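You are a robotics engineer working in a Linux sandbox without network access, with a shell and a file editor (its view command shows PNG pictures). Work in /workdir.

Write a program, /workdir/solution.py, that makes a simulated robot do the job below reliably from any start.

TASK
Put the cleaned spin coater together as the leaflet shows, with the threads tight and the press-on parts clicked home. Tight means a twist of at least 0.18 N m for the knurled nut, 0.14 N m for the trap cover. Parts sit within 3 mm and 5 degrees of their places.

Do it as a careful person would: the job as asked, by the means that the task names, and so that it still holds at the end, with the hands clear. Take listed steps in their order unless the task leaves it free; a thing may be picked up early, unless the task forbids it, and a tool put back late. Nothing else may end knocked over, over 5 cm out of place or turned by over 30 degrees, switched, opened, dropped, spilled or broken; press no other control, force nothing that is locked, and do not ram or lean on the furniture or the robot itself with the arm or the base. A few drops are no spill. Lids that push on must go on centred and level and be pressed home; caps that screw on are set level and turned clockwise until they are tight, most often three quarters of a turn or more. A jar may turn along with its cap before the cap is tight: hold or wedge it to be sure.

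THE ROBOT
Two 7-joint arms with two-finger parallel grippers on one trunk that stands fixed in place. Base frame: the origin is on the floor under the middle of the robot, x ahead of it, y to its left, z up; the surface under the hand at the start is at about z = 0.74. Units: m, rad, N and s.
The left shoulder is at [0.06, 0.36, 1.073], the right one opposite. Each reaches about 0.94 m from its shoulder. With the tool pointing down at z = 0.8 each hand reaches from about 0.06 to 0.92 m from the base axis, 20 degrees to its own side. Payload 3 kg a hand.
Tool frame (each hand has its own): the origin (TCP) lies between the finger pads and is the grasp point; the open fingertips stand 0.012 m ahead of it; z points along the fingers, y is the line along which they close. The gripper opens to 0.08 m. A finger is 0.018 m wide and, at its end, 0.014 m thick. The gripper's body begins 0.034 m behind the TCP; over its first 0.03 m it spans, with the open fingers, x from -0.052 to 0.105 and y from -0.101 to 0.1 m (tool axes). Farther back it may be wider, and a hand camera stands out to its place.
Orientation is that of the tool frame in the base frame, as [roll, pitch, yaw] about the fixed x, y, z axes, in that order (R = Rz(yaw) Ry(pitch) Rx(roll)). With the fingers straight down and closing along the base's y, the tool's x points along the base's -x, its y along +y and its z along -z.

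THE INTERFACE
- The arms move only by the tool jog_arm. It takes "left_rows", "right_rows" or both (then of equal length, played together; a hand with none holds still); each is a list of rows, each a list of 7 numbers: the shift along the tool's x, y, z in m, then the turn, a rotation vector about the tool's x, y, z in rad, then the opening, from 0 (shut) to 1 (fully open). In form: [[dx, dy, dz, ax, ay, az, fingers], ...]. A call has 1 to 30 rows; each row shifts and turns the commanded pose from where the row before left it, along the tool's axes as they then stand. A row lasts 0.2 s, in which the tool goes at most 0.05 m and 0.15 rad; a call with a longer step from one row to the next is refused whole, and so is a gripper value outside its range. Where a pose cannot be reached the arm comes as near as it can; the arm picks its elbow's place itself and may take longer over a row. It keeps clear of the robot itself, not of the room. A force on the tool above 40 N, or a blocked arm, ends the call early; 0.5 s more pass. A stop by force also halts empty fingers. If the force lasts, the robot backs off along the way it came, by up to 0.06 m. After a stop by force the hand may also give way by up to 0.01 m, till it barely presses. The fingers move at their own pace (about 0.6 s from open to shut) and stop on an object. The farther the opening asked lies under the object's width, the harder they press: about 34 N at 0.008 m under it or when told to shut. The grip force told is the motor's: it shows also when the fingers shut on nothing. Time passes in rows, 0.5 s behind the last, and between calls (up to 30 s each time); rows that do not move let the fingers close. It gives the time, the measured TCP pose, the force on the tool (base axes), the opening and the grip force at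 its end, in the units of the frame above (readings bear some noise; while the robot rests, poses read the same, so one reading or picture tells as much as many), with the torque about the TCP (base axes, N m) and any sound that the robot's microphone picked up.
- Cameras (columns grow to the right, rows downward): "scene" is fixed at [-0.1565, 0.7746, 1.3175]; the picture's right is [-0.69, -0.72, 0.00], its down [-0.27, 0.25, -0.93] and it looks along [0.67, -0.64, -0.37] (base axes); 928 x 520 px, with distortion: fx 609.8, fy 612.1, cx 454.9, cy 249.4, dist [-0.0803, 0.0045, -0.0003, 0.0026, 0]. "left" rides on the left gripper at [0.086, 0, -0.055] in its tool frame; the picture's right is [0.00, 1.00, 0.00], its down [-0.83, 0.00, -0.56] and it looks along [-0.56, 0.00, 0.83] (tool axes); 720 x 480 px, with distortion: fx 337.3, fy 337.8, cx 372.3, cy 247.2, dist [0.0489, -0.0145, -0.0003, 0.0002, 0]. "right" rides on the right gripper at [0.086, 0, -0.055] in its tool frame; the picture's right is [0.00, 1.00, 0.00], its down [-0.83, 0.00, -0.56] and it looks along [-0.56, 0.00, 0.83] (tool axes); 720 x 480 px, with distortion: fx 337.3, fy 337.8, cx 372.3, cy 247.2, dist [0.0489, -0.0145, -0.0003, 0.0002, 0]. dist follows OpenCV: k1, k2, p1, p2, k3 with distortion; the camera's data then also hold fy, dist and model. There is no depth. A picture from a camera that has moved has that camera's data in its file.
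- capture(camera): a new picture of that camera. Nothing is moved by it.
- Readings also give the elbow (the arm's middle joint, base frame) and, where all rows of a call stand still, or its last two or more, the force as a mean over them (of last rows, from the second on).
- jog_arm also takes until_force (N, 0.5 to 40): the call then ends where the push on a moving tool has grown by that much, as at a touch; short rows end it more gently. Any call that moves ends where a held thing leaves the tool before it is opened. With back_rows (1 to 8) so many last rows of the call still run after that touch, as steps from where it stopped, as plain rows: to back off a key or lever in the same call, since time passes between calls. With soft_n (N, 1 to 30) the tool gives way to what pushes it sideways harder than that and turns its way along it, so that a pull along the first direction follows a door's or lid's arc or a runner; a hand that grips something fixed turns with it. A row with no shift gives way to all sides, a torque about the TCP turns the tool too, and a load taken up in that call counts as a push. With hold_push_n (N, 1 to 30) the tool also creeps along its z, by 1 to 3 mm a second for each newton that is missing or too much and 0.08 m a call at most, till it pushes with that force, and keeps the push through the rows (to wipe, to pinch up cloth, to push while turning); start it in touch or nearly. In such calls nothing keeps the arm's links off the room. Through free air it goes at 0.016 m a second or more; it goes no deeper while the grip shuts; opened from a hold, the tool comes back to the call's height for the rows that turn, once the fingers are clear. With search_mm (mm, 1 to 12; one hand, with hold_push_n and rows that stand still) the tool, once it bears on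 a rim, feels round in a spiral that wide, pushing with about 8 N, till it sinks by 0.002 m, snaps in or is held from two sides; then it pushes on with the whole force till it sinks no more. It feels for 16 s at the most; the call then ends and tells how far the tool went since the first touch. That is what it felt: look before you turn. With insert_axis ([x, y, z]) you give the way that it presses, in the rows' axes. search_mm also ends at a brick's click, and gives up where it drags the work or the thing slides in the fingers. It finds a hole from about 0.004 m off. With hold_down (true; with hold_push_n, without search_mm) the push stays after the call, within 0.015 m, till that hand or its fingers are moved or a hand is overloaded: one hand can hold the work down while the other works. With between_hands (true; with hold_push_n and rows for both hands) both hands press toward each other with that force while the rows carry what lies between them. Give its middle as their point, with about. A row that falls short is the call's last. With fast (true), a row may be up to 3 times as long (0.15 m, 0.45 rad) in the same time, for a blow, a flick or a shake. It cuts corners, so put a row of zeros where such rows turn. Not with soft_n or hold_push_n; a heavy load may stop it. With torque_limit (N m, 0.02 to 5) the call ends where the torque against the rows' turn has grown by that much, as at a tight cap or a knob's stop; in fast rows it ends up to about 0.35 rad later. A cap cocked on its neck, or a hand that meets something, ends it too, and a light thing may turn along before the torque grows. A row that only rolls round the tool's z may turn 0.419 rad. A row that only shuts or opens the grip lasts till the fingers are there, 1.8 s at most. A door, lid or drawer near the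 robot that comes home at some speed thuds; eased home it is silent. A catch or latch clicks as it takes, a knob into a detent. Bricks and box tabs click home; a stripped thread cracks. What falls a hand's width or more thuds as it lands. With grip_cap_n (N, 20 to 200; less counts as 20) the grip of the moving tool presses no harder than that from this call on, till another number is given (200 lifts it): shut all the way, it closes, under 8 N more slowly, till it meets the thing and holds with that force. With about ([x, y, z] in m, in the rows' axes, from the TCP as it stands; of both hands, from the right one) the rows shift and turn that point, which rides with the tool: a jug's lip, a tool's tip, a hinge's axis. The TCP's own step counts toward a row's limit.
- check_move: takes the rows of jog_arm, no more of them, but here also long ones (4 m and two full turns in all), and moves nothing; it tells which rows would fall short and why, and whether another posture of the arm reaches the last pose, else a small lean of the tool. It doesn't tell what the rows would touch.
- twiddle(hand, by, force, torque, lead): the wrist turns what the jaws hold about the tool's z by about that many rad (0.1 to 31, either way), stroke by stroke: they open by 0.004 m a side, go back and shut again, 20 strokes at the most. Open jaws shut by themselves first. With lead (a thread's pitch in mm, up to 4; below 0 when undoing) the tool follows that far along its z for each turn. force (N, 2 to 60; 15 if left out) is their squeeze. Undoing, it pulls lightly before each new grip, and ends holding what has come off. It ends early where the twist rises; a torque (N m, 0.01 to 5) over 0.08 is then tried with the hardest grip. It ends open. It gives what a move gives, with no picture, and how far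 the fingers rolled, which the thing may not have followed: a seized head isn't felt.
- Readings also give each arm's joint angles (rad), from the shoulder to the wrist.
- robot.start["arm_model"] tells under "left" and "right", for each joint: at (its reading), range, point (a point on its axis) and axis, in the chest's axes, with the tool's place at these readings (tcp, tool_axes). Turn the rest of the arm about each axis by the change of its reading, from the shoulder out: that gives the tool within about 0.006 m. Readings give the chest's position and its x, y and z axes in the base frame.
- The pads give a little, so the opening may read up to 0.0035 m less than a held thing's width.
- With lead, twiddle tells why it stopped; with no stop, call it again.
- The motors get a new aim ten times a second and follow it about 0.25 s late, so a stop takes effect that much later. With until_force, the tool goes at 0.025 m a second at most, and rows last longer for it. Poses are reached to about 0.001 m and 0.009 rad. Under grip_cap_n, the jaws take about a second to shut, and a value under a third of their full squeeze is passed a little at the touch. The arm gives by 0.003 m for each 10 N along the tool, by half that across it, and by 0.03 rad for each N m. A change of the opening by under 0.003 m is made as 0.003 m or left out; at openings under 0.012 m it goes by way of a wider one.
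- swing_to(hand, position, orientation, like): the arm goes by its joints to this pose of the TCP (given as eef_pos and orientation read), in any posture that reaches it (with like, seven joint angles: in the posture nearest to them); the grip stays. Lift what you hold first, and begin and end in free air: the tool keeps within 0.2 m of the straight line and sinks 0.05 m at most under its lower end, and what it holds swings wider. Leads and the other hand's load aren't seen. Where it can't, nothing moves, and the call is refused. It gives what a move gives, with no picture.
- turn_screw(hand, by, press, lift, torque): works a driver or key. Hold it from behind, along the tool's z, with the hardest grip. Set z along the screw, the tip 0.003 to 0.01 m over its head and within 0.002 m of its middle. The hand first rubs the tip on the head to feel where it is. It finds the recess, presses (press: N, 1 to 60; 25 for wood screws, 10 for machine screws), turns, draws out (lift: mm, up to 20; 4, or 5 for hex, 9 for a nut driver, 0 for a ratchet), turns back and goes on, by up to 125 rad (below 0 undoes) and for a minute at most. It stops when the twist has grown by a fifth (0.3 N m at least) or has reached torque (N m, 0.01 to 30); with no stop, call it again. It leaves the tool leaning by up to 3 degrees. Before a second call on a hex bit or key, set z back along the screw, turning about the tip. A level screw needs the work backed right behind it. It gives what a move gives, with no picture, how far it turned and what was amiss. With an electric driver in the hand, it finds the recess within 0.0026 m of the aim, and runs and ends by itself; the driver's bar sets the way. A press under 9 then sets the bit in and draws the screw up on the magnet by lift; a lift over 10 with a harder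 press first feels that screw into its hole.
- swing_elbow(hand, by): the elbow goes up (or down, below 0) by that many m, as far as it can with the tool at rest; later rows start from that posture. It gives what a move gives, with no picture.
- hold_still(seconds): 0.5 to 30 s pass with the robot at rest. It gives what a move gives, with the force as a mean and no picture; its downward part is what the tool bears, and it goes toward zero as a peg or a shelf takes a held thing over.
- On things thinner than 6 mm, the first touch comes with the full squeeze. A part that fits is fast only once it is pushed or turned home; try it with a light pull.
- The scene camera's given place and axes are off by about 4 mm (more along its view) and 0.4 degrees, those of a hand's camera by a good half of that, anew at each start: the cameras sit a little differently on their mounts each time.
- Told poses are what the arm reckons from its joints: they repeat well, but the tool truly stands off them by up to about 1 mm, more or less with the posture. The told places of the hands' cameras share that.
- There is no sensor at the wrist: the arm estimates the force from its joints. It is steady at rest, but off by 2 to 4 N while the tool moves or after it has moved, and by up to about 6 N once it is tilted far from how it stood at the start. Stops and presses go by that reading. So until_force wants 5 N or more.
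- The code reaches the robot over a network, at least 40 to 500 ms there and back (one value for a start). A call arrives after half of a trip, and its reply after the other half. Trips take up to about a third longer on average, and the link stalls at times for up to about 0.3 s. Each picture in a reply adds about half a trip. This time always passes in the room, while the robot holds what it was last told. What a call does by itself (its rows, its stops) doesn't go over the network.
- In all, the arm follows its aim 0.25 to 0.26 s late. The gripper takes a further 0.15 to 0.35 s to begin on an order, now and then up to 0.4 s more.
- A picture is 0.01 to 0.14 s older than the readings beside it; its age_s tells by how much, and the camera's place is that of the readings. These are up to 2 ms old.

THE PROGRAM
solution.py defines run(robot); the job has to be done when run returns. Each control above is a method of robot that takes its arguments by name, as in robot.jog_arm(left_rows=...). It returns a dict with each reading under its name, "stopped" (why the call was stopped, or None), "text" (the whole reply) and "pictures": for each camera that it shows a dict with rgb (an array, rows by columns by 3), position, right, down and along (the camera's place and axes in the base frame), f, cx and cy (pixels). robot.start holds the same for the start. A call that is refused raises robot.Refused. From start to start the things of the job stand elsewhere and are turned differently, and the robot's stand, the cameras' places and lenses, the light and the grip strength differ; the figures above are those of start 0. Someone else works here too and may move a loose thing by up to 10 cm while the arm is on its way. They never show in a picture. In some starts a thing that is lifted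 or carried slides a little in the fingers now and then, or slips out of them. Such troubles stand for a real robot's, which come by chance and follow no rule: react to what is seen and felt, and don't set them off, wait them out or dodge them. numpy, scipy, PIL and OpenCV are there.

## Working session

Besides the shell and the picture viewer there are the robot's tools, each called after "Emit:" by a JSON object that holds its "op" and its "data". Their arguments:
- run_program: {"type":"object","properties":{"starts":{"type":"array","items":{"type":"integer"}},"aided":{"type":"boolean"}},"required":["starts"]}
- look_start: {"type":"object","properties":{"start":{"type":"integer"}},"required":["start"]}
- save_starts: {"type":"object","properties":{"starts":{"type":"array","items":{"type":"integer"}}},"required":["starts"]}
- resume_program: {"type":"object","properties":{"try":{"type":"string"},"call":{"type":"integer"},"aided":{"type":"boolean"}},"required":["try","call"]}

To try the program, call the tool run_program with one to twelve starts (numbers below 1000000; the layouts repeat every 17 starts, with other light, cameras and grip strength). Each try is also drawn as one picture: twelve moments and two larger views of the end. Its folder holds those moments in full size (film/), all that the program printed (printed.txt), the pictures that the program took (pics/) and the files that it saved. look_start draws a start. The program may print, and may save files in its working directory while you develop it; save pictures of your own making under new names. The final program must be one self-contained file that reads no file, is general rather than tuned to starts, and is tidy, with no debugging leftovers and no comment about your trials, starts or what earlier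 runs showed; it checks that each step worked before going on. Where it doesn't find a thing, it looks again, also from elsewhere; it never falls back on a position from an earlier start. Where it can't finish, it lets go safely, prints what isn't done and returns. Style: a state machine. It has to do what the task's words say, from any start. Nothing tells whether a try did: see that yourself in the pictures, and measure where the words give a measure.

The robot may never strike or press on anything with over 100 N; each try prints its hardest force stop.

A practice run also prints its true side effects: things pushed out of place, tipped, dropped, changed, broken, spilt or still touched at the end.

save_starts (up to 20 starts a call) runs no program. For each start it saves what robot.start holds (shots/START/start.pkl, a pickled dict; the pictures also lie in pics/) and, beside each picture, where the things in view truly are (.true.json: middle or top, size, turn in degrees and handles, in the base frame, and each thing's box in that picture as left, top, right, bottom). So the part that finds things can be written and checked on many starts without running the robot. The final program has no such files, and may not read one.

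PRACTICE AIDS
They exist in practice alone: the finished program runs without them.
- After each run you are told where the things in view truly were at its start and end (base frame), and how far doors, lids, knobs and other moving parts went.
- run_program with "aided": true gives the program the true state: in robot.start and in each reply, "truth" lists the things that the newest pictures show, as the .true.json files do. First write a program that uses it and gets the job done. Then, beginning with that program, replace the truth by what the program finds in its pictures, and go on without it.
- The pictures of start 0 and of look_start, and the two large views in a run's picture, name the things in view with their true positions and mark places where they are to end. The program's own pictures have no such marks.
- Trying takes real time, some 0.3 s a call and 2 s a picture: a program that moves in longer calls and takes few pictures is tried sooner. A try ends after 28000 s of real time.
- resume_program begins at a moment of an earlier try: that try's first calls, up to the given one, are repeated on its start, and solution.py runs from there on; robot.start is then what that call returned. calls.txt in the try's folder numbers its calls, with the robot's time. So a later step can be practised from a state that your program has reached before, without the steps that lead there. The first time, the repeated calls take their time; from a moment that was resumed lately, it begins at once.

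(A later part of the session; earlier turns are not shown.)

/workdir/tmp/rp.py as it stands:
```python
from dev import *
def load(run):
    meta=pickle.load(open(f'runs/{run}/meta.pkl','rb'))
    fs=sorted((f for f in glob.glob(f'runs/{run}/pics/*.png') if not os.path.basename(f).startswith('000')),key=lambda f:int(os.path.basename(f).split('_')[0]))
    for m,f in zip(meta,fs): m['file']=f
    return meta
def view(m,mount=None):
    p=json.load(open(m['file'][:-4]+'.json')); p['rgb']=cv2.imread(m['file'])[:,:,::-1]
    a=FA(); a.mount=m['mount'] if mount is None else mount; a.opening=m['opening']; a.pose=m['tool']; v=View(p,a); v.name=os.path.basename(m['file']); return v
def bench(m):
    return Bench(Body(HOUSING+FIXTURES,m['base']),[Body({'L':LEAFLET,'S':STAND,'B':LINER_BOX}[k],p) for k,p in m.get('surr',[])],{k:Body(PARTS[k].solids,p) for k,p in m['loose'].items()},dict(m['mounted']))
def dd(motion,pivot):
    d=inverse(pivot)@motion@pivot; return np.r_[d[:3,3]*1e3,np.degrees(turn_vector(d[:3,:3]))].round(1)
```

```bash
cd /workdir && cat src/f_finder.py; cat tmp/l1.py tmp/l4.py devsrc/x3.py
```

```text
# --------------------------------------------------------------------------------------
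# Finding things on the table
# --------------------------------------------------------------------------------------

ROUGHLY = freedom(5, 5, yaw=3)


def level_edges(view, known=()):
    """Per pixel, weighted: the edge's direction were it level (angle doubled), its strength, and 1.

    Known bodies are left out.
    """
    usable = view.usable.steps.copy()
    for body in known:
        for solid in body.solids:
            seen = carry(inverse(view.pose) @ body.pose, solid.skin)
            if (ahead := seen[:, 2] > 0.01).any():
                outline = cv2.convexHull(np.rint(view.pixels(seen[ahead])).astype(np.int32))
                cv2.polylines(cv2.fillConvexPoly(usable, outline, 0), [outline], True, 0, 7)
    pixels = np.dstack([*np.meshgrid(*map(np.arange, view.size)), np.ones(view.size[::-1])]).astype(np.float32)
    field = view.field.values
    angle, strength = np.arctan2(field[..., 1], field[..., 0]) / 2, np.linalg.norm(field, axis=2)
    normal = np.dstack([-np.sin(angle), np.cos(angle)])
    across = cv2.transform(np.dstack([normal, -(normal * pixels[..., :2]).sum(2)]), view.pose[:2, :3] @ view.lens.T)
    rays = unit(cv2.transform(pixels, view.pose[:3, :3] @ np.linalg.inv(view.lens)))
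    weight = (usable > 0) * np.clip((-rays[..., 2] - 0.35) / 0.4, 0, 1)
    layer = np.dstack([-doubled(across) * strength[..., None], strength ** 2, np.ones_like(strength)])
    return Layer(layer * weight[..., None], np.int8)


class Sweep:
    """The edges of many views laid over one another on level planes.

    An edge shows sharply on the plane at its own height and washes out on all others.
    """

    CELL, LEVEL = 1.25 * MM, 2 * MM
    CORNER, SIZE = np.array([0.1, -0.9]), (896, 1536)

    def __init__(self, views, known=()):
        self.layers = [(view, level_edges(view, known)) for view in views]
        self.levels = {}

    def plane(self, height):
        """The mean of the views' layers on the plane at this height over the table."""
        to_room = np.array([[self.CELL, 0, self.CORNER[0]], [0, self.CELL, self.CORNER[1]],
                            [0, 0, TABLE + height], [0, 0, 1]])
        total = np.zeros((*self.SIZE[::-1], 4), np.float32)
        for view, layer in self.layers:
            total += cv2.warpPerspective(layer.values, view.lens @ inverse(view.pose)[:3] @ to_room, self.SIZE,
                                         flags=cv2.INTER_LINEAR | cv2.WARP_INVERSE_MAP)
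        return total[..., :3] / (total[..., 3:] + 0.5)

    def spectrum(self, level, shrink):
        if (level, shrink) not in self.levels:
            mean = cv2.resize(self.plane(level * self.LEVEL), None, None, 1 / shrink, 1 / shrink,
                              cv2.INTER_AREA)
            self.levels[level, shrink] = Layer(mean[..., :2], np.int8)
        return fft.fft2(self.levels[level, shrink].values.view(np.complex64)[..., 0])

    def scores(self, edges, yaw, shrink):
        """For every place of their origin, how well these level edges are borne out."""
        points, tangents = (vectors @ turn(yaw * UP).T for vectors in edges)
        cells = np.rint(points[:, :2] / (self.CELL * shrink)).astype(int)
        levels = np.rint(points[:, 2] / self.LEVEL).astype(int)
        directions = doubled(tangents[:, :2]) @ (1, 1j) / len(points)
        total = 0
        for level in np.unique(levels):
            spectrum, here = self.spectrum(level, shrink), levels == level
            kernel = np.zeros_like(spectrum)
            np.add.at(kernel, (cells[here, 1], cells[here, 0]), directions[here])
            spectrum *= fft.fft2(kernel, overwrite_x=True).conj()
            total += spectrum
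        return fft.ifft2(total).real

    def spot(self, solids, sweep_angle=0.0, count=8, absent=()):
        """The likeliest places of solids that stand on the table, turned within `sweep_angle`.

        The edges of the solids in `absent` count against a place.
        """
        body, eye = Body(solids, np.eye(4)), 100 * UP
        points, tangents = body.edges(eye)
        keep = (np.abs(tangents[:, 2]) < 0.3) & ~body.hides(points, eye)
        radius = np.linalg.norm(points[keep, :2], axis=1).max()
        shrink = 1 if not sweep_angle else 2 if radius < 0.125 else 4
        best, best_yaw = -np.inf, np.float32(0)
        for yaw in np.arange(0, sweep_angle + 1e-6, 1.5 * self.CELL * shrink / radius):
            score = self.scores((points[keep], tangents[keep]), yaw, shrink)
            for solid in absent:
                score -= 0.6 * np.maximum(self.scores(solid.rims, yaw, shrink), 0)
            best, best_yaw = np.maximum(score, best), np.where(score > best, np.float32(yaw), best_yaw)
        return [Body(solids, upright(*place, TABLE, best_yaw[index]))
                for place, index in self.peaks(best, max(radius / 3, 12 * MM), count)]

    def strays(self, floor, area, size, near, count):
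        """The places on a floor where edges crowd as on a thing of that size, those near some points first.

        area(places) tells which places belong to the floor.
        """
        crowding = cv2.GaussianBlur(self.plane(floor + 10 * MM)[..., 2], (0, 0), max(size / 4, 6 * MM) / self.CELL)
        places = self.CORNER + self.CELL * np.dstack(np.meshgrid(*map(np.arange, self.SIZE))).astype(np.float32)
        inside, distances = area(places), np.inf
        for point in near:
            distances = np.minimum(distances, np.linalg.norm(places - point[:2], axis=2))
        scores = (crowding - np.median(crowding[inside])) * inside / np.maximum(distances / 0.12, 1) ** 1.5
        return [np.array([*place, TABLE + floor]) for place, _ in self.peaks(scores, max(size / 2, 18 * MM), count)]

    def peaks(self, scores, apart, count):
        """The places and the indices of the highest scores that lie so far apart."""
        cell = self.CELL * self.SIZE[1] / len(scores)
        scores = scores * (scores >= cv2.dilate(scores, np.ones((5, 5))))
        for _ in range(count):
            row, column = np.unravel_index(scores.argmax(), scores.shape)
            yield self.CORNER + cell * np.array([column, row]) + (cell - self.CELL) / 2, (row, column)
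            cv2.circle(scores, (int(column), int(row)), int(apart / cell), 0, -1)


def showing(views, points, others, most):
    """The nearest views that show enough of the points."""
    return sorted((view for view in views if view.shows(points, others).mean() > 0.2),
                  key=lambda view: np.linalg.norm(view.eye - points.mean(0)))[:most]


def examine(views, body, others, spans=None, most=5):
    """The body fitted to the nearest views that show it, its support, and those views."""
    views = showing(views, body.skin, others, most)
    spreads = freedom(3, 3) if spans is None else freedom(3, 3, 3, yaw=2) * (spans > 0)
    motion, share = settle(views, [body], others, spreads, spans, upright(*body.centre, heading(body.pose)))
    return body.moved(motion), share, views


def likeliest(views, bodies, others, least, spans=ROUGHLY, most=6):
    """Of some guesses the one that the views bear out best, if that is well enough."""
    examined = [examine(views, body, others, spans, most) for body in bodies
                if not any(overlap(body, other) for other in others)]
    body, share, _ = max(examined, key=lambda found: found[1], default=(None, 0, []))
    return body if share > least else None


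def find_base(views, sweep):
    guesses = sweep.spot(HOUSING + [solid for solid in FIXTURES if solid.reach > 15 * MM], 2 * np.pi, 3)
    return likeliest(views, [Body(HOUSING + FIXTURES, guess.pose) for guess in guesses], [], 0.3)


def find_surroundings(views, sweep, base):
    """The things on the table that are no parts of the coater."""
    sheets = [Body(LEAFLET, edge.pose @ upright(0, 0, 0, yaw)) for yaw in (0, np.pi)
              for edge in sweep.spot(LEAFLET_FOOT, np.pi, 3, BESIDE_LEAFLET)]
    found = [likeliest(views, sheets, [base], 0.55, freedom(5, 45, yaw=1), 12),
             likeliest(views, sweep.spot(STAND, np.pi, 4), [base], 0.5),
             likeliest(views, sweep.spot(LINER_BOX, np.pi), [base], 0.5)]
    return [body for body in found if body is not None]


def likeness(part, body, share, views):
    """The body's support in the views, less something if it has not the part's colour."""
    if not views:
        return 0.0
    light, red = np.median([view.tint(body) for view in views], axis=0)
    off = np.array([light - np.clip(light, *part.tint[:2]), red - part.tint[2]]) / (0.45, 0.2)
    return share - min(0.1 * off @ off, 0.4)


def find_upright(views, sweep, parts, bench):
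    """Gives each part the free place that suits its shape and colour best, large ones first."""
    offers, others = [], bench.obstacles()
    for part in parts:
        guesses = sweep.spot(part.solids, 2 * np.pi, 4) if part.offsets else sweep.spot(part.solids, count=12)
        if part.offsets:
            guesses += [body.moved(about(frame(body.centre), freedom(yaw=180))) for body in guesses]
        for guess in (body for body in guesses if in_reach(body.centre)):
            body, share, seen = examine(views, guess, others, ROUGHLY if part.offsets else None)
            if share > 0.3 and (merit := likeness(part, body, share, seen)) > 0.3:
                offers.append((merit + 0.25 * np.log(part.radius), part.name, body))
    found = {}
    for _, name, body in sorted(offers, key=lambda offer: -offer[0]):
        if name not in found and not any(overlap(body, other) for other in [bench.base, *found.values()]):
            raised = any(overlap(body, other) for other in others if other.solids is STAND)
            found[name] = examine(views, body, others, freedom(5, 5, 12))[0] if raised else body
    return found


def likelier(views, bodies, others):
    """Of some fitted guesses the one that explains most edges and supposes fewest that do not show."""
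    sights = [sights_of(views, [body], others) for body in bodies]
    shares = np.array([support(its) for its in sights])
    counts = np.array([sum(len(sight.points) for sight in its) for its in sights])
    best = np.argmax(counts * (shares - 0.7 * shares.max()))
    return bodies[best], shares[best]


def end_for_end(part, body):
    middle = frame(carry(body.pose, part.height / 2 * UP), squared(body)[:3, :3])
    return body.moved(about(middle, freedom(pitch=180)))


def find_resting(views, part, spot, others, span):
    """The part as it most likely rests within `span` mm of a spot, on any of its sides; and its likeness."""
    views, fitted = showing(views, circle(12 * MM, spot + 10 * MM * UP)[0], others, 4), []
    for stance in part.stances:
        turning = bool(part.offsets) or lies(stance)
        spans, guesses = freedom(span, span, yaw=10 * turning), []
        for yaw in np.radians(np.arange(0, 360, 20 if turning else 360)):
            body = Body(part.solids, upright(*spot, yaw) @ stance)
            if sights := sights_of(views, [body], others):
                motions = trials(sights, frame(spot), spans)
                scores = evidence(sights, motions)
                guesses.append((scores.max(), body.moved(motions[scores.argmax()])))
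        for _, guess in sorted(guesses, key=lambda guess: -guess[0])[:3]:
            motion, share = settle(views, [guess], others, freedom(3, 3, 0.5, yaw=4 * turning))
            body = guess.moved(motion)
            fitted.append((evidence(sights_of(views, [body], others), np.eye(4)[None]), body, share))
    _, body, share = max(fitted, key=lambda found: found[0], default=(0, None, 0))
    return body, likeness(part, body, share, views) if fitted else 0.0


def find_leaning(views, part, spot, others):
    """The same for a wide part in any attitude and at any height, as when it leans on something.

    Many guesses climb toward the edges while these are smeared less and less; the worse ones drop out.
    """
    random, middle = np.random.default_rng(0), Body(part.solids, np.eye(4)).centre
    points, tangents = joined([solid.rims for solid in part.solids])
    some = random.choice(len(points), 90)
    places = (*spot[:2], TABLE) + random.uniform((-0.04, -0.04, 0), (0.04, 0.04, 0.18), (60000, 3))
    poses = about(np.eye(4), np.c_[places, Rotation.random(len(places), random).as_rotvec()])[:, None]
    if not (views := showing(views, places[:200], others, 5)):
        return None, 0.0
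    for width, kept in zip(np.geomspace(7 * MM, 0.7 * MM, 10), np.geomspace(1000, 8, 10).astype(int)):
        scores = sum(Sight(view.blurred(spot, width), points[some] - middle, tangents[some])
                     .agreement(np.concatenate(poses)) for view in views).reshape(len(poses), -1)
        ranks = np.argsort(-scores.max(1))[:kept]
        best = poses[ranks, scores[ranks].argmax(1)]
        steps = random.normal(size=(kept * (16000 // kept), 6)) * np.repeat([1, 2 / part.size], 3) * width * 0.7
        poses = best[:, None] @ about(np.eye(4), steps).reshape(kept, -1, 4, 4)
    flipped = [pose @ frame(rotation=turn(np.pi * axis)) for pose in best[:2] for axis in np.eye(3)]
    guesses = [Body(part.solids, pose @ frame(-middle)) for pose in (*best, *flipped)]
    for _ in range(2):
        guesses = [body.moved(settle(views, [body], others, freedom(3, 3, 3, 3, 3, 3))[0]) for body in guesses]
    guesses = [body for body in guesses if min(body.ground[2] - TABLE, clearance(body.skin, others)) > -4 * MM]
    if not guesses:
        return None, 0.0
    body, share = likelier(views, guesses, others)
    return body, likeness(part, body, share, views) - 0.1


def find_fallen(views, part, spot, others, span):
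    """The part near a spot and its likeness, be it on one of its sides or leaning."""
    found = [find_resting(views, part, spot, others, span)]
    if part.wide and found[0][1] < 0.6:
        found.append(find_leaning(views, part, spot, others))
    return max(found, key=lambda each: each[1])


def find_leads(views, parts, lost, bench, count):
    """The places where these parts may rest, as (part, spot), the likeliest first.

    `lost` tells for some of them where they were last. These may also have fallen on the base's deck.
    """
    leads, others = [], bench.obstacles()
    table = Sweep(views, others) if parts else None
    for part in parts:
        last, offers = lost.get(part.name), []
        if last is None:
            spots = table.strays(0, in_reach, part.size, [body.ground for body in others], count)
        else:
            deck = Sweep(views, [Body(FIXTURES, bench.base.pose), *others[1:]])
            spots = [last, *table.strays(0, in_reach, part.size, [last], count),
                     *deck.strays(DECK * MM, bench.over_deck, part.size, [last], count // 3)]
        if part.wide:
            spots += [body.ground for body in table.spot(part.solids, 2 * np.pi * bool(part.offsets), 2)]
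        for spot in spots:
            body, merit = find_fallen(views, part, spot, others, 6 + part.size / MM / 8)
            if merit > 0.15:
                offers.append((merit, part, body.ground if part.wide else np.r_[body.ground[:2], spot[2]]))
        leads += sorted(offers, key=lambda lead: -lead[0])[:5]
    return [lead[1:] for lead in sorted(leads, key=lambda lead: -lead[0])]


def in_reach(places):
    x, y = places[..., 0], places[..., 1]
    return (x > 0.2) & (np.hypot(x - 0.06, np.abs(y) - 0.36) < 0.88)


def lies(pose):
    """Whether a part at this pose is neither upright nor upside down."""
    return abs(pose[2, 2]) < 0.97


def stands(pose):
    return pose[2, 2] > 0 and not lies(pose)


def squared(body):
    """The body's pose; if it is a turned one and lies on its side, rolled till its y is level."""
    along = body.pose[:3, 2]
    across = unit(np.cross(along, UP))
    if isinstance(body.solids[0], Block) or not lies(body.pose):
        return body.pose
    return frame(body.pose[:3, 3], np.transpose([np.cross(across, along), across, along]))


def overlap(first, second):
    """Whether two bodies share ground, seen from above."""
    hulls = [cv2.convexHull(body.skin[:, :2].astype(np.float32) / MM) for body in (first, second)]
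    return cv2.intersectConvexConvex(*hulls)[0] > 20
from rp import *
import sys
def case(run,pics,name,spot,k=4,draw=None):
    M=load(run); b=bench(M[pics[-1]]); b.loose.pop(name,None); mount={m['hand']:m['mount'] for m in M[:60]}
    vs=[view(M[i-1],mount[M[i-1]['hand']]) for i in pics]; part=PARTS[name]; oth=b.obstacles(); spot=np.array(spot)
    vs=showing(vs,circle(12*MM,spot+10*MM*UP)[0],oth,k)
    t=time.time(); body,m=lib.find_leaning(vs,part,spot,oth)
    print(run,pics[0],name,len(vs),body.centre*1e3,'axis',body.pose[:3,2],'tilt %.1f merit %.2f %.0fs'%(np.degrees(angle_between(body.pose[:3,2],UP)),m,time.time()-t),flush=True)
    if draw is not None:
        for s in sights_of(vs,[body],oth): draw.append(crop(s.view,s.view.project(s.points),300,name))
if __name__=='__main__':
    ims=[]
    case('028_start112',range(86,91),'catch bowl',(.737,.168,.74),draw=ims)
    case('028_start112',range(63,81),'catch bowl',(.737,.168,.74),draw=ims)
    case('028_start112',range(91,109),'catch bowl',(.71,.19,.74))
    case('028_start112',range(63,81),'catch bowl',(.915,-.354,.74))
    case('028_start112',range(37,55),'catch bowl',(.52,.30,.74))
    case('025_start9',range(58,76),'splash ring',(.66,.30,.74),draw=ims)
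    case('025_start9',range(58,76),'splash ring',(.70,.27,.74))
    case('025_start9',range(80,98),'splash ring',(.66,.30,.74))
    case('025_start9',range(98,116),'splash ring',(.68,.35,.74))
    case('025_start9',range(58,76),'splash ring',(.886,-.654,.74))
    case('025_start9',range(58,76),'splash ring',(.48,.18,.74))
    case('028_start112',range(37,55),'lid',(.46,.52,.74))
    case('028_start112',range(37,55),'dispense arm',(.58,.51,.74))
    case('028_start112',range(37,55),'splash ring',(.88,.39,.74))
    sheet(ims,4)
from rp import *
import p1,sys
def one(n,name,pose):
    b,arms,pl=p1.setup(n); j=p1.setup.job; part=PARTS[name]
    while j.steps[0] is not part:
        k=j.steps.pop(0); del b.loose[k.name]; b.mounted[k.name]=k.home
    j.steps=j.steps[:1]
    body=Body(part.solids,pose); g=b.loose[name].ground
    b.loose[name]=standing(body).moved(frame(g))
    print(n,name,'tilt %.0f'%np.degrees(angle_between(pose[:3,2],UP)),len(list(pl.grasps(part,b.loose[name]))),p1.simulate(j),flush=True)
for n,name,t,y in ((10,'catch bowl',33,0),(10,'catch bowl',180,0),(10,'catch bowl',90,1),(13,'splash ring',129,1),(13,'splash ring',129,4),(13,'splash ring',180,0),(13,'splash ring',35,2),(13,'lid',180,0),(13,'lid',152,2),(13,'lid',45,2),(13,'dispense arm',25,2)):
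    one(n,name,upright(0,0,0,y)@frame(rotation=turn((0,np.radians(t),0))))

# practice harness: lets go of some parts on the way (to rehearse the recovery), presses only with the fingertips, skips screwing
MOST_SETBACKS = 4
_swx = Arm.swing
def _sx(self, goal, posture):
    j = _J['j']
    if _J['state'] == 'bring' and j.hold is not None and j.part.name in _J['drop']:
        _J['drop'].remove(j.part.name); rng = _J['rng']
        q = self.told('joint angles'); d = np.linalg.norm((goal - self.pose)[:3, 3]); f = min(rng.uniform(.06, .3) / d, .95)
        rows = self.rows(self.linkage.poses(np.linspace(q, q + f * (posture - q), 4)[1:]), .045)
        if len(rows) > 4: self.play(rows[:-4])
        self.asked = min(self.opening + .02, .08); self.play(rows[-4:]); self.play([np.zeros(6)])
        _L('    DROP', j.part.name, self.pose[:3, 3] * 1e3, 'foot %.0f' % j.foot)
        self.move(shifted(self.pose, .03 * UP)); self.shut(); raise Setback('practice drop')
    _swx(self, goal, posture)
Arm.swing = _sx
_prx = Arm.press
Arm.press = lambda self, force, depth: _prx(self, force, depth) if _J['state'] == 'press' or not _J['thumb'] else None
def _scr(self):
    self.steps.pop(0); return State.CHOOSE
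Job.screw = _scr
_fin = Job.finish
def _fi(self):
    _fin(self)
    if not self.steps: return State.DONE
    self.hold = None; gone = {self.steps[0].name}
    if gone & {'post sleeve', 'dispense arm'}: gone |= {'dispense arm', 'knurled nut'}
    for p in self.steps:
        if p.host in gone: gone.add(p.name)
    print('SKIPPED', self.steps[0].name); _L('  !!SKIP', gone); self.steps = [p for p in self.steps if p.name not in gone]
    if self.steps: self.part = self.steps[0]
    return State.CHOOSE if self.steps else State.DONE
Job.finish = _fi
def run(robot):
    rng = _J['rng'] = np.random.default_rng(int(np.asarray(robot.start['pictures']['left']['rgb']).sum()))
    big = ['catch bowl', 'splash ring', 'lid']
    _J['drop'] = set(rng.choice(big, 2, replace=False)) | set(rng.choice([n for n in PARTS if n not in big], 6, replace=False))
    _J['thumb'] = rng.random() < .6; _L('harness', _J['drop'], _J['thumb'])
    Job(robot).run()
```

```bash
cd /workdir
(timeout 560 python tmp/p1.py 0 1 2 3 4 5 6 7 > tmp/p1a.txt 2>&1 &) ; timeout 560 python tmp/p1.py 8 10 11 12 13 14 15 16 > tmp/p1b.txt 2>&1; sleep 5; cat tmp/p1a.txt tmp/p1b.txt
```

```text
0 94s over0 chucm:SHOVEr[ -5 100]/80<33s> arm:SHOVEl[-40  -2]/80<31s> arm->[0.38 0.  ] nut:R[0.5]
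1 35s over0
2 32s over0
3 92s over174 bowl:SHOVEr[-155   41]/46<3s> lid:SHOVEr[-20 -77]/80<6s> jar->[ 0.4  -0.22] cap->[ 0.4  -0.22] cove:L+15[0.8] cove->[ 0.4  -0.22] cove:R[0.8] chucs->[ 0.4  -0.22] chucm->[ 0.4  -0.22] slee:L+45 nut:R-15[0.5]
4 48s over0
5 29s over0
6 44s over0 jar:L+45 cove:L+35 chucm->[ 0.4  -0.08] nut:L[0.5]
7 38s over0
8 31s over0
10 90s over0 nut:L[0.5] syri:HAND syri:L-25<52s>
11 35s over0 nut:R[0.7]
12 114s over0 nut:L[0.5] syri:HAND syri:L<80s>
13 32s over0
14 36s over0 nut:L[0.5]
15 108s over0 syri:HAND syri:R<75s>
16 32s over0 nut:L[0.5]
```

```bash
cd /workdir && cat src/c_catalogue.py src/d_arm.py
```

```text
# --------------------------------------------------------------------------------------
# The coater's parts and the things around them. Lengths are in mm, heights from the foot.
# --------------------------------------------------------------------------------------

def drum(radius, top, foot=0, bore=0, chamfer=0, hollow=None, rims=(), **more):
    """A cylinder or tube, with the rims that it has anyway and some more.

    `hollow` is the radius and the depth of a recess in its foot.
    """
    inner, depth = hollow or (bore, 0)
    own = [(inner, foot), (radius, foot), (radius, top - chamfer), (radius - chamfer, top), (bore, top)]
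    section = own + [(bore, foot + depth), (inner, foot + depth)] * bool(hollow)
    return Turned(section, [rim for rim in sorted(set(own)) + list(rims) if rim[0] > 0], **more)


def chuck(radius, grooves):
    marks = [(middle + side, 22.2) for middle in grooves for side in (-0.5, 0.5)]
    return [drum(radius, 22, 15, marks=marks), drum(9.4, 15, hollow=(4.4, 12))]


TABLE = 0.74
DECK = 63
SPINDLE, POST, KNOB_SHAFT = (-58, 0), (47, 0), (110, -66)
JAR_RING, TRAP, SMALL_PEG, MEDIUM_PEG = (110, -12), (110, 58), (47, -60), (47, 62)

HOUSING = [Block((-139, -89, 6), (139, 89, DECK - 0.5))]
FIXTURES = [
    drum(18, 83, DECK, at=SPINDLE, chamfer=2), drum(5.9, 95, 83, at=SPINDLE),
    drum(4, 108, 95, at=SPINDLE, chamfer=1), drum(12.9, 113, DECK, at=POST),
    Block((42, -5, 113), (52, 5, 187)), drum(4, 203.5, 187, at=POST, chamfer=1),
    drum(24, 75, DECK, bore=21, rims=[(21, DECK)], at=JAR_RING),
    drum(14.4, 71.3, DECK, at=TRAP),
    drum(2.9, 85.6, 72, at=TRAP, chamfer=0.8), drum(7, 65, DECK, at=KNOB_SHAFT),
    drum(2.9, 77, 65, at=KNOB_SHAFT, chamfer=0.8),
    drum(4, 75, DECK, at=SMALL_PEG, chamfer=1), drum(4, 75, DECK, at=MEDIUM_PEG, chamfer=1)]

LEAFLET = [Block((0, -210, 0), (1, 210, 312), lean=np.radians(29))]
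LEAFLET_FOOT = [Block((0, -210, 0), (1, 210, 1))]
BESIDE_LEAFLET = [Block((0, low, 0), (1, low + 100, 1)) for low in (-320, 220)]
STAND = [Block((-54, -24, 0), (54, 24, 27))]
LINER_BOX = [Block((-90, -54.5, 0), (90, 54.5, 60))]


@dataclass(eq=False)
class Part:
    """A part, where it belongs and how it is handled."""

    name: str
    solids: list
    tint: tuple           # how much lighter than the table it looks, at least and at most, and how much redder
    place: tuple          # in the base's frame
    mouth: float          # height of its foot over the table as it meets what takes it
    seat: float           # the same when it is home
    grips: tuple          # heights over its foot at which the fingers may take it
    width: float          # between the fingers
    host: str = None      # the part that takes it, if not the base
    rests: float = None   # height of its foot before it is pressed or screwed home
    wall: tuple = None    # radius, height and thickness of a wall that may be pinched
    skirt: tuple = None   # the same for a pinch from the foot's side
    clicks: bool = False
    pitch: float = 0.0
    tight: float = 0.0    # N m
    offsets: tuple = ()   # places along a bar at which it may be taken
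    tube: bool = False    # both of its ends look alike

    def __post_init__(self):
        self.rests = self.rests or self.seat
        self.home = frame(np.array([*self.place, self.seat]) * MM)
        skin = Body(self.solids, np.eye(4)).skin
        outline = np.c_[np.hypot(skin[:, 0], skin[:, 1]), skin[:, 2]]
        (self.radius, self.height), self.size = outline.max(0), np.ptp(skin, axis=0).max()
        self.wide = self.size > 0.08
        self.stances = [standing(Body(self.solids, frame(rotation=turn((0, slope, 0))))).pose
                        for slope in ([0] if self.wide else hull_slopes(outline))]

    def radii(self, heights):
        """Its outer radius at each of the heights."""
        radii = np.arange(0, self.radius, 0.25 * MM)
        points = np.stack(np.broadcast_arrays(radii, 0, heights[:, None]), -1).reshape(-1, 3)
        inside = np.min([solid.distance(points) for solid in self.solids], axis=0) < 0
        return (inside.reshape(-1, len(radii)) * radii).max(1)


def hull_slopes(outline):
    """The slopes, from 0 at the foot to pi at the top, of the sides on which a turned body can rest."""
    hull = cv2.convexHull(np.vstack([outline, outline * (-1, 1)]).astype(np.float32))[:, 0]
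    sides = np.roll(hull, -1, 0) - hull
    return sorted({round(abs(np.arctan2(rise, run)), 3) for run, rise in sides if np.hypot(run, rise) > 6.5 * MM})


PARTS = {part.name: part for part in [
    Part("catch bowl",
         [drum(65, 42, bore=62.2, rims=[(62, 4)]), Turned([(21, 0), (63, 0), (63, 4), (21, 4)]),
          drum(21.8, 18, 4, bore=18.5)],
         (0.34, 0.34, 0.05), SPINDLE, 83, 62, (19,), 43.6, wall=(63.6, 40, 2.8), skirt=(40.6, 2, 48.8)),
    Part("spindle guard", [drum(26, 12, bore=6.5, chamfer=2, hollow=(23, 8))],
         (0.4, 0.75, -0.15), SPINDLE, 87, 75.3, (14,), 52),
    Part("large chuck", chuck(25, (7.5, 14.9, 21.2)),
         (-2, -0.6, 0.04), SPINDLE, 108, 95.6, (22,), 50, rests=97.3, clicks=True),
    Part("fragment adapter", [drum(28.8, 10, bore=2.5, hollow=(25.6, 6), marks=[(4.3, 10.7), (5.9, 10.7)])],
         (0.3, 0.6, -0.07), SPINDLE, 118, 111.6, (13.5,), 57.6, host="large chuck"),
    Part("splash ring",
         [Turned([(58, 0), (61.5, 0), (61.5, 7), (67, 7), (67, 10), (62, 10), (45.5, 26), (45.5, 39),
                  (42, 39), (42, 25), (58, 9)],
                 [(57.5, 0), (61.3, 1), (67, 7), (67, 10), (45.5, 26), (45.5, 39), (42, 38.5)])],
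         (0.1, 0.1, 0.02), SPINDLE, 104, 97.8, (), 0, host="catch bowl",
         wall=(43.75, 41.5, 3.5), skirt=(59.5, -6.8, 4)),
    Part("lid",
         [drum(46.9, 9.5, 6, bore=8), Turned([(38, 0), (41.5, 0), (41.5, 6), (38, 6)], [(38, 0), (41.5, 0)]),
          drum(15, 26.5, 10, bore=8)],
         (-0.84, -0.84, 0.1), SPINDLE, 137, 131, (24,), 30, host="splash ring", skirt=(39.75, -7.8, 3.5)),
    Part("speed knob", [drum(11.7, 17.6, hollow=(3.4, 12))],
         (-0.6, -0.43, 0.94), KNOB_SHAFT, 77, 64.5, (16, 20), 23.4, rests=65.8, clicks=True),
    Part("waste jar",
         [Turned([(0, 0), (19, 0), (20, 1), (20, 34), (14, 40), (14, 50), (0, 50)],
                 [(19.3, 0), (20, 15.3), (20, 29), (20, 34), (14, 50)])],
         (-0.47, 0, 0.4), JAR_RING, 75, 62.8, (32, 36), 40),
    Part("bronze element", [drum(9, 24, bore=3.4)],
         (-0.7, -0.25, 0.35), TRAP, 86, 71, (20, 25), 18, tube=True),
    Part("vent cap", [drum(18, 12, hollow=(14.5, 8)), drum(3, 18, 12)],
         (0.35, 0.7, -0.1), JAR_RING, 113, 104.5, (13.5,), 36, host="waste jar", rests=105.7, clicks=True),
    Part("trap cover", [drum(18.5, 42, hollow=(15, 39))],
         (0, 0.55, -0.09), TRAP, 72, 63, (38,), 37, rests=67.5, pitch=1.5, tight=0.14),
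    Part("small chuck", [drum(7.5, 22, hollow=(4.4, 12), marks=[(r, 22.2) for r in (1.7, 2.7, 4, 5, 5.9)])],
         (-1.8, -0.6, 0.02), SMALL_PEG, 75, 63, (21, 26), 15),
    Part("medium chuck", chuck(16, (4.8, 9.55, 13.55)),
         (-1.8, -0.3, 0.05), MEDIUM_PEG, 75, 63, (22, 26), 32),
    Part("post sleeve", [drum(12.5, 58, bore=7.8)],
         (-0.4, 0.4, -0.02), POST, 187, 113, (60,), 25, tube=True),
    Part("dispense arm", [Block((-119, -14, 0), (14, 14, 16), [(0, 5.3, True), (-105, 4.3, False)])],
         (-1.4, -1.4, 0.13), POST, 203.5, 171, (14,), 28, offsets=(-8, -24, -44, -64, -84, -104)),
    Part("knurled nut", [drum(13.3, 16, 7.5, bore=4), drum(9, 7.5, bore=4)],
         (0.1, 0.4, 0.03), POST, 203.5, 187, (15,), 26.6, rests=194.5, pitch=1.25, tight=0.18),
    Part("syringe filter", [drum(3.7, 27), drum(15.1, 34, 27), drum(7.1, 44, 35, bore=3.4)],
         (0.4, 0.5, 0.02), SPINDLE, 187, 160, (37.5,), 30, host="dispense arm"),
    Part("resist syringe",
         [Turned([(0, 0), (2.7, 0), (2.7, 8), (11, 12), (11, 73.6), (0, 73.6)],
                 [(2.7, 0), (11, 12), (11, 73.6)],
                 [(11, h + side) for h in (23.5, 33.5, 43.5, 53.5) for side in (-0.4, 0.4)])],
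         (-0.5, -0.4, 0.6), SPINDLE, 205, 197, (45, 58, 32, 66), 22, host="syringe filter", rests=199, clicks=True),
    Part("syringe head", [drum(14.5, 14.7, hollow=(11.4, 8)), drum(3, 22.2, 15.5)],
         (-1.8, -0.55, 0.08), SPINDLE, 271, 263, (13.5,), 29, host="resist syringe", rests=269, clicks=True)]}


# --------------------------------------------------------------------------------------
# Arms
# --------------------------------------------------------------------------------------

FULL_OPENING, NARROWEST = 0.08, 0.0125
SLACK, RELEASE = 0.010, 0.006
DOWN = np.diag([-1.0, 1.0, -1.0])
GAZE = np.array([-0.56, 0, 0.83])   # the way that a hand's camera looks, in the tool frame


class Setback(Exception):
    """A step did not go as planned."""


def tool_axes(yaw, tilt=0.0):
    """Fingers down. At yaw 0 the camera is toward the robot; a tilt raises the camera."""
    return turn(yaw * UP) @ turn((0, tilt, 0)) @ DOWN


def back(pose, distance):
    """The tool's pose drawn back along its fingers."""
    return pose @ frame((0, 0, -distance))


def lean_and_yaw(axes):
    """Splits the tool's axes into a lean from straight down and a roll about the fingers."""
    lean = turn_onto(-UP, axes[:, 2])
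    return turn_vector(lean), heading(lean.T @ axes @ DOWN)


def slab(xs, ys, zs, spacing=6):
    sides = [np.linspace(low, high, int(abs(high - low) / spacing) + 2 if high != low else 1)
             for low, high in (xs, ys, zs)]
    return np.stack(np.meshgrid(*sides), -1).reshape(-1, 3) * MM


PALM = np.vstack([
    slab((-20, 20), (-102, 102), (-34, -34)), slab((-22, 22), (-102, 102), (-70, -70), 11),
    slab((-52, -30), (-15, 15), (-40, -40)), slab((78, 107), (-13, 13), (-44, -44)),
    slab((20, 107), (-10, 10), (-68, -68)), slab((-22, 22), (-102, 102), (-105, -105), 11),
    *(circle(r * MM, z * MM * UP)[0] for r, z in ((32, -95), (44, -110), (44, -125), (70, -135),
                                                  (90, -140), (90, -200)))])
HAND_SOLIDS = [Block((-21, -102, -115), (21, 102, -34)), Block((-52, -15, -83), (-30, 15, -40)),
               Block((78, -13, -80), (107, 13, -44)), Block((20, -10, -80), (107, 10, -68)),
               drum(44, -95, -135), drum(90, -135, -320)]
PAD = slab((-9, 9), (0, 0), (-6, 12), 1)


def finger_points(opening):
    half = opening / 2 / MM
    finger = np.vstack([slab((-wide, wide), (half, half + thick), (z, z), 4) for z, wide, thick
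                        in ((12, 9, 14), (2, 9, 16.5), (-6, 9.5, 19), (-14, 10, 21.5), (-24, 10, 26))])
    return np.vstack([finger, finger * (1, -1, 1)])


def hand_points(opening):
    """Points on the hand's surface in the tool frame."""
    return np.vstack([PALM, finger_points(opening)])


def hand_body(pose, opening):
    """The hand with the wrist behind it, as something in the way."""
    half = opening / 2 / MM
    fingers = [Block((-wide, min(sides), low), (wide, max(sides), high))
               for wide, thick, low, high in ((9, 17, -6, 12), (10, 27, -34, -6))
               for sides in ((half, half + thick), (-half, -half - thick))]
    return Body(HAND_SOLIDS + fingers, pose)


class Linkage:
    """An arm's joints, to tell beforehand which poses it reaches."""

    MARGINS = (0.2, 0.15, 0.2, 0.58, 0.2, 0.12, 0.4), (-0.2, -0.15, -0.2, -0.07, -0.2, -0.12, -0.35)

    def __init__(self, model, chest):
        self.rest = np.array(model["at"])
        self.low, self.high = np.array(model["range"]).T + self.MARGINS
        self.pivots = carry(chest, model["point"])
        self.axes = unit(np.array(model["axis"]) @ chest[:3, :3].T)
        self.tool = chest @ frame(model["tcp"], np.transpose(model["tool_axes"]))

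    def forward(self, joints):
        """Tool position and axes, and the joints' pivots and axes, for rows of angles."""
        spin, shift = np.tile(np.eye(3), (len(joints), 1, 1)), np.zeros((len(joints), 3))
        pivots, axes = [], []
        for pivot, axis, angle in zip(self.pivots, self.axes, (joints - self.rest).T):
            pivots.append(spin @ pivot + shift)
            axes.append(spin @ axis)
            spin = spin @ Rotation.from_rotvec(angle[:, None] * axis).as_matrix()
            shift = pivots[-1] - spin @ pivot
        return (spin @ self.tool[:3, 3] + shift, spin @ self.tool[:3, :3],
                np.stack(pivots, 1), np.stack(axes, 1))

    def poses(self, joints):
        return list(map(frame, *self.forward(joints)[:2]))

    def solve(self, poses, seeds):
        """Joint angles near the seeds, and whether they reach the poses well inside the stops."""
        joints = np.clip(seeds, self.low, self.high)
        for _ in range(40):
            position, spin, pivots, axes = self.forward(joints)
            error = np.c_[poses[:, :3, 3] - position,
                          0.3 * turn_vector(poses[:, :3, :3] @ spin.transpose(0, 2, 1))]
            slope = np.concatenate([np.cross(axes, position[:, None] - pivots), 0.3 * axes], 2)
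            normal = slope.transpose(0, 2, 1) @ slope + 4e-4 * np.eye(6)
            step = (slope @ np.linalg.solve(normal, error[..., None]))[..., 0]
            step /= np.maximum(1, np.abs(step).max(1, keepdims=True) / 0.3)
            joints = np.clip(joints + step, self.low, self.high)
        return joints, np.linalg.norm(error, axis=1) < 0.5 * MM


class Arm:
    """One arm with its gripper."""

    STEP, TURN = 0.045, 0.14

    def __init__(self, robot, hand, reading):
        self.robot, self.hand = robot, hand
        self.side = 1 if hand == "left" else -1
        self.reading = reading   # the latest one, shared by both arms
        chest = frame(reading["chest position"], np.transpose(reading["chest axes"]))
        self.linkage = Linkage(reading["arm_model"][hand], chest)
        self.asked = FULL_OPENING
        self.mount = np.eye(4)
        self.heard = ""

    def told(self, name):
        return np.array(self.reading[f"{self.hand}_{name}"], float)

    @property
    def pose(self):
        axes = Rotation.from_euler("xyz", self.told("orientation")).as_matrix()
        return frame(self.told("eef_pos"), axes)

    @property
    def opening(self):
        return float(self.told("opening"))

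    def postures(self, poses, seeds=None):
        """Elbow-up joint angles for the poses, and whether each is in reach."""
        if seeds is None:
            seeds = []
            for pose in poses:
                x, y, _ = pose[:3, 3] - self.linkage.pivots[0]
                bearing = self.side * np.arctan2(y, x)
                roll = self.side * lean_and_yaw(pose[:3, :3])[1] - bearing
                seeds.append((-bearing, 0.3, 0, 1.9, 0, 1.3, wrap(roll + np.pi / 4) - np.pi / 4))
        return self.linkage.solve(np.array(poses), np.array(seeds))

    def rows(self, poses, step):
        rows, here = [], self.pose
        for goal in poses:
            change = inverse(here) @ goal
            shift, spin = change[:3, 3], turn_vector(change[:3, :3])
            count = int(max(np.linalg.norm(shift) / step, np.linalg.norm(spin) / self.TURN)) + 1
            rows += [[*(shift @ turn(spin * i / count) / count), *(spin / count)] for i in range(count)]
            here = goal
        return rows

    def call(self, control, **arguments):
        """Calls one of the robot's controls; tells why it was stopped, if it was."""
        reply = control(**arguments)
        self.reading.update(reply)
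        self.heard += reply.get("heard") or ""
        return reply.get("stopped")

    def play(self, rows, **options):
        """Runs the rows; tells why they were stopped, if they were."""
        rows = [[*map(float, row), self.asked / FULL_OPENING] for row in rows]
        for first in range(0, len(rows), 30):
            if stopped := self.call(self.robot.jog_arm, **{f"{self.hand}_rows": rows[first:first + 30]}, **options):
                return stopped
        return None

    def move(self, *poses, step=STEP):
        """Goes through free air."""
        self.check(self.play(self.rows(poses, step) + [np.zeros(6)]), poses[-1])

    def nudge(self, goal):
        """Goes gently toward the goal, as far as that can be done."""
        self.play(self.rows([goal], 0.02), until_force=25)

    def swing(self, goal, posture):
        """Goes through free air, all joints in step.

        It does so in legs that are nearly straight, which leave the robot no other way to choose.
        """
        start = self.told("joint angles")
        for legs in range(int(np.abs(posture - start).max() / 2) + 1, 13):
            joints = np.linspace(start, posture, 2 * legs + 1)
            poses = np.array(self.linkage.poses(joints))
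            places = poses[:, :3, 3]
            if np.linalg.norm(places[1::2] - (places[:-1:2] + places[2::2]) / 2, axis=1).max() < 0.025:
                break
        for middle, pose, angles in zip(poses[1::2], [*poses[2:-1:2], goal], joints[2::2]):
            try:
                self.check(self.call(self.robot.swing_to, hand=self.hand, position=pose[:3, 3].tolist(),
                                     orientation=roll_pitch_yaw(pose), like=angles.tolist()), pose)
            except self.robot.Refused:
                self.move(middle, pose)

    def check(self, stopped, goal):
        miss = inverse(goal) @ self.pose
        if stopped:
            raise Setback(stopped)
        if np.linalg.norm(miss[:3, 3]) > 8 * MM or np.linalg.norm(turn_vector(miss[:3, :3])) > 0.05:
            raise Setback("the arm fell short")

    def feel(self, shift, force=8.0, step=5 * MM, via=()):
        """Shifts the tool slowly, by way of some other shifts; tells whether it met something."""
        *passed, goal = (shifted(self.pose, each) for each in (*via, shift))
        met = bool(self.play(self.rows([*passed, goal], step), until_force=force))
        short = (inverse(self.pose) @ goal)[:3, 3]
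        if not met and np.linalg.norm(short) > 1.2 * MM:
            self.play([(*-short, 0, 0, 0)])
            return True
        return met

    def close_in(self, goal):
        """Brings the open fingers to the goal along their own axis, feeling over the last of the way."""
        self.move(back(goal, 0.03), step=0.02)
        self.feel((goal - self.pose)[:3, 3])
        if np.linalg.norm((goal - self.pose)[:3, 3]) > 3.5 * MM:
            raise Setback("something is in the fingers' way")

    def press(self, force, depth):
        """Pushes straight down, ever harder, till a click is heard or the tool has sunk by `depth`.

        It gives way to what pushes it sideways, which would jam a part.
        """
        idle, start, asked = self.told("ft_force"), self.pose, np.zeros(3)
        while "snap" not in self.heard and asked[2] > -0.035 and (start - self.pose)[2, 3] < depth:
            load = self.told("ft_force") - idle
            if load[2] > force:
                break
            step = 0.15 * MM * (load * (1, 1, 0) - np.clip(force + 3 - load[2], 10, 28) * UP)
            asked += step
            if self.play([(*step @ start[:3, :3], 0, 0, 0)]):
                return
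        self.play([(*((self.pose - start)[:3, 3] - asked) @ start[:3, :3], 0, 0, 0)])

    def search(self, force):
        """Feels round for the way in, pressing straight down."""
        down = (-UP @ self.pose[:3, :3]).tolist()
        self.play(np.zeros((10, 6)), hold_push_n=force, search_mm=4, insert_axis=down)

    def roll(self, angle, pace=0.4, **options):
        """Turns about the fingers; tells why it was stopped, if it was, and how far it got."""
        count, before = int(np.ceil(abs(angle) / pace - 1e-6)), self.pose
        stopped = self.play([(0, 0, 0, 0, 0, angle / count)] * count, **options)
        return stopped, angle / 2 + wrap(heading(inverse(before) @ self.pose) - angle / 2)

    def ask_opening(self, width):
        """Sets the opening that the fingers take with the next move."""
        self.asked = float(np.clip(width, NARROWEST, FULL_OPENING))

    def open(self, width):
        self.ask_opening(width)
        self.play([np.zeros(6)])

    def shut(self):
        self.asked = 0.0
        self.play([np.zeros(6)])

    def grips(self, width):
        return self.asked == 0 and max(width - 5 * MM, 1.2 * MM) < self.opening < width + 2.5 * MM

    def look(self):
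        self.call(self.robot.capture, camera=self.hand)
        return View(self.reading["pictures"][self.hand], self)
```

```bash
cd /workdir && (timeout 560 python tmp/l1.py > tmp/l1.txt 2>&1 &) ; timeout 560 python tmp/l4.py > tmp/l4.txt 2>&1; sleep 20; cat tmp/l1.txt tmp/l4.txt
```

```text
028_start112 86 catch bowl 4 [730.62 171.11 792.48] axis [ 0.54 -0.    0.84] tilt 32.8 merit 0.62 10s
028_start112 63 catch bowl 4 [730.41 171.66 793.25] axis [0.54 0.   0.84] tilt 33.0 merit 0.67 9s
028_start112 91 catch bowl 4 [730.63 171.49 793.25] axis [0.55 0.   0.84] tilt 33.0 merit 0.68 10s
Traceback (most recent call last):
  File "/workdir/tmp/l1.py", line 16, in <module>
    case('028_start112',range(63,81),'catch bowl',(.915,-.354,.74))
    ~~~~^^^^^^^^^^^^^^^^^^^^^^^^^^^^^^^^^^^^^^^^^^^^^^^^^^^^^^^^^^^
  File "/workdir/tmp/l1.py", line 8, in case
    print(run,pics[0],name,len(vs),body.centre*1e3,'axis',body.pose[:3,2],'tilt %.1f merit %.2f %.0fs'%(np.degrees(angle_between(body.pose[:3,2],UP)),m,time.time()-t),flush=True)
                                   ^^^^^^^^^^^
AttributeError: 'NoneType' object has no attribute 'centre'
10 catch bowl tilt 33 24 2s over0 bowl:L+36
10 catch bowl tilt 180 10 14s over0 bowl:HAND
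10 catch bowl tilt 90 9 1s over0 bowl:L+52
13 splash ring tilt 129 14 15s over0 ring:HAND ring:R+42w
13 splash ring tilt 129 14 14s over0 ring:HAND ring:R-43w
13 splash ring tilt 180 14 14s over0 ring:HAND
13 splash ring tilt 35 18 0s over0
13 lid tilt 180 14 3s over0 lid:HAND
13 lid tilt 152 14 3s over0 lid:HAND lid:R+28
13 lid tilt 45 9 1s over0 lid:L+33
13 dispense arm tilt 25 88 0s over0
```

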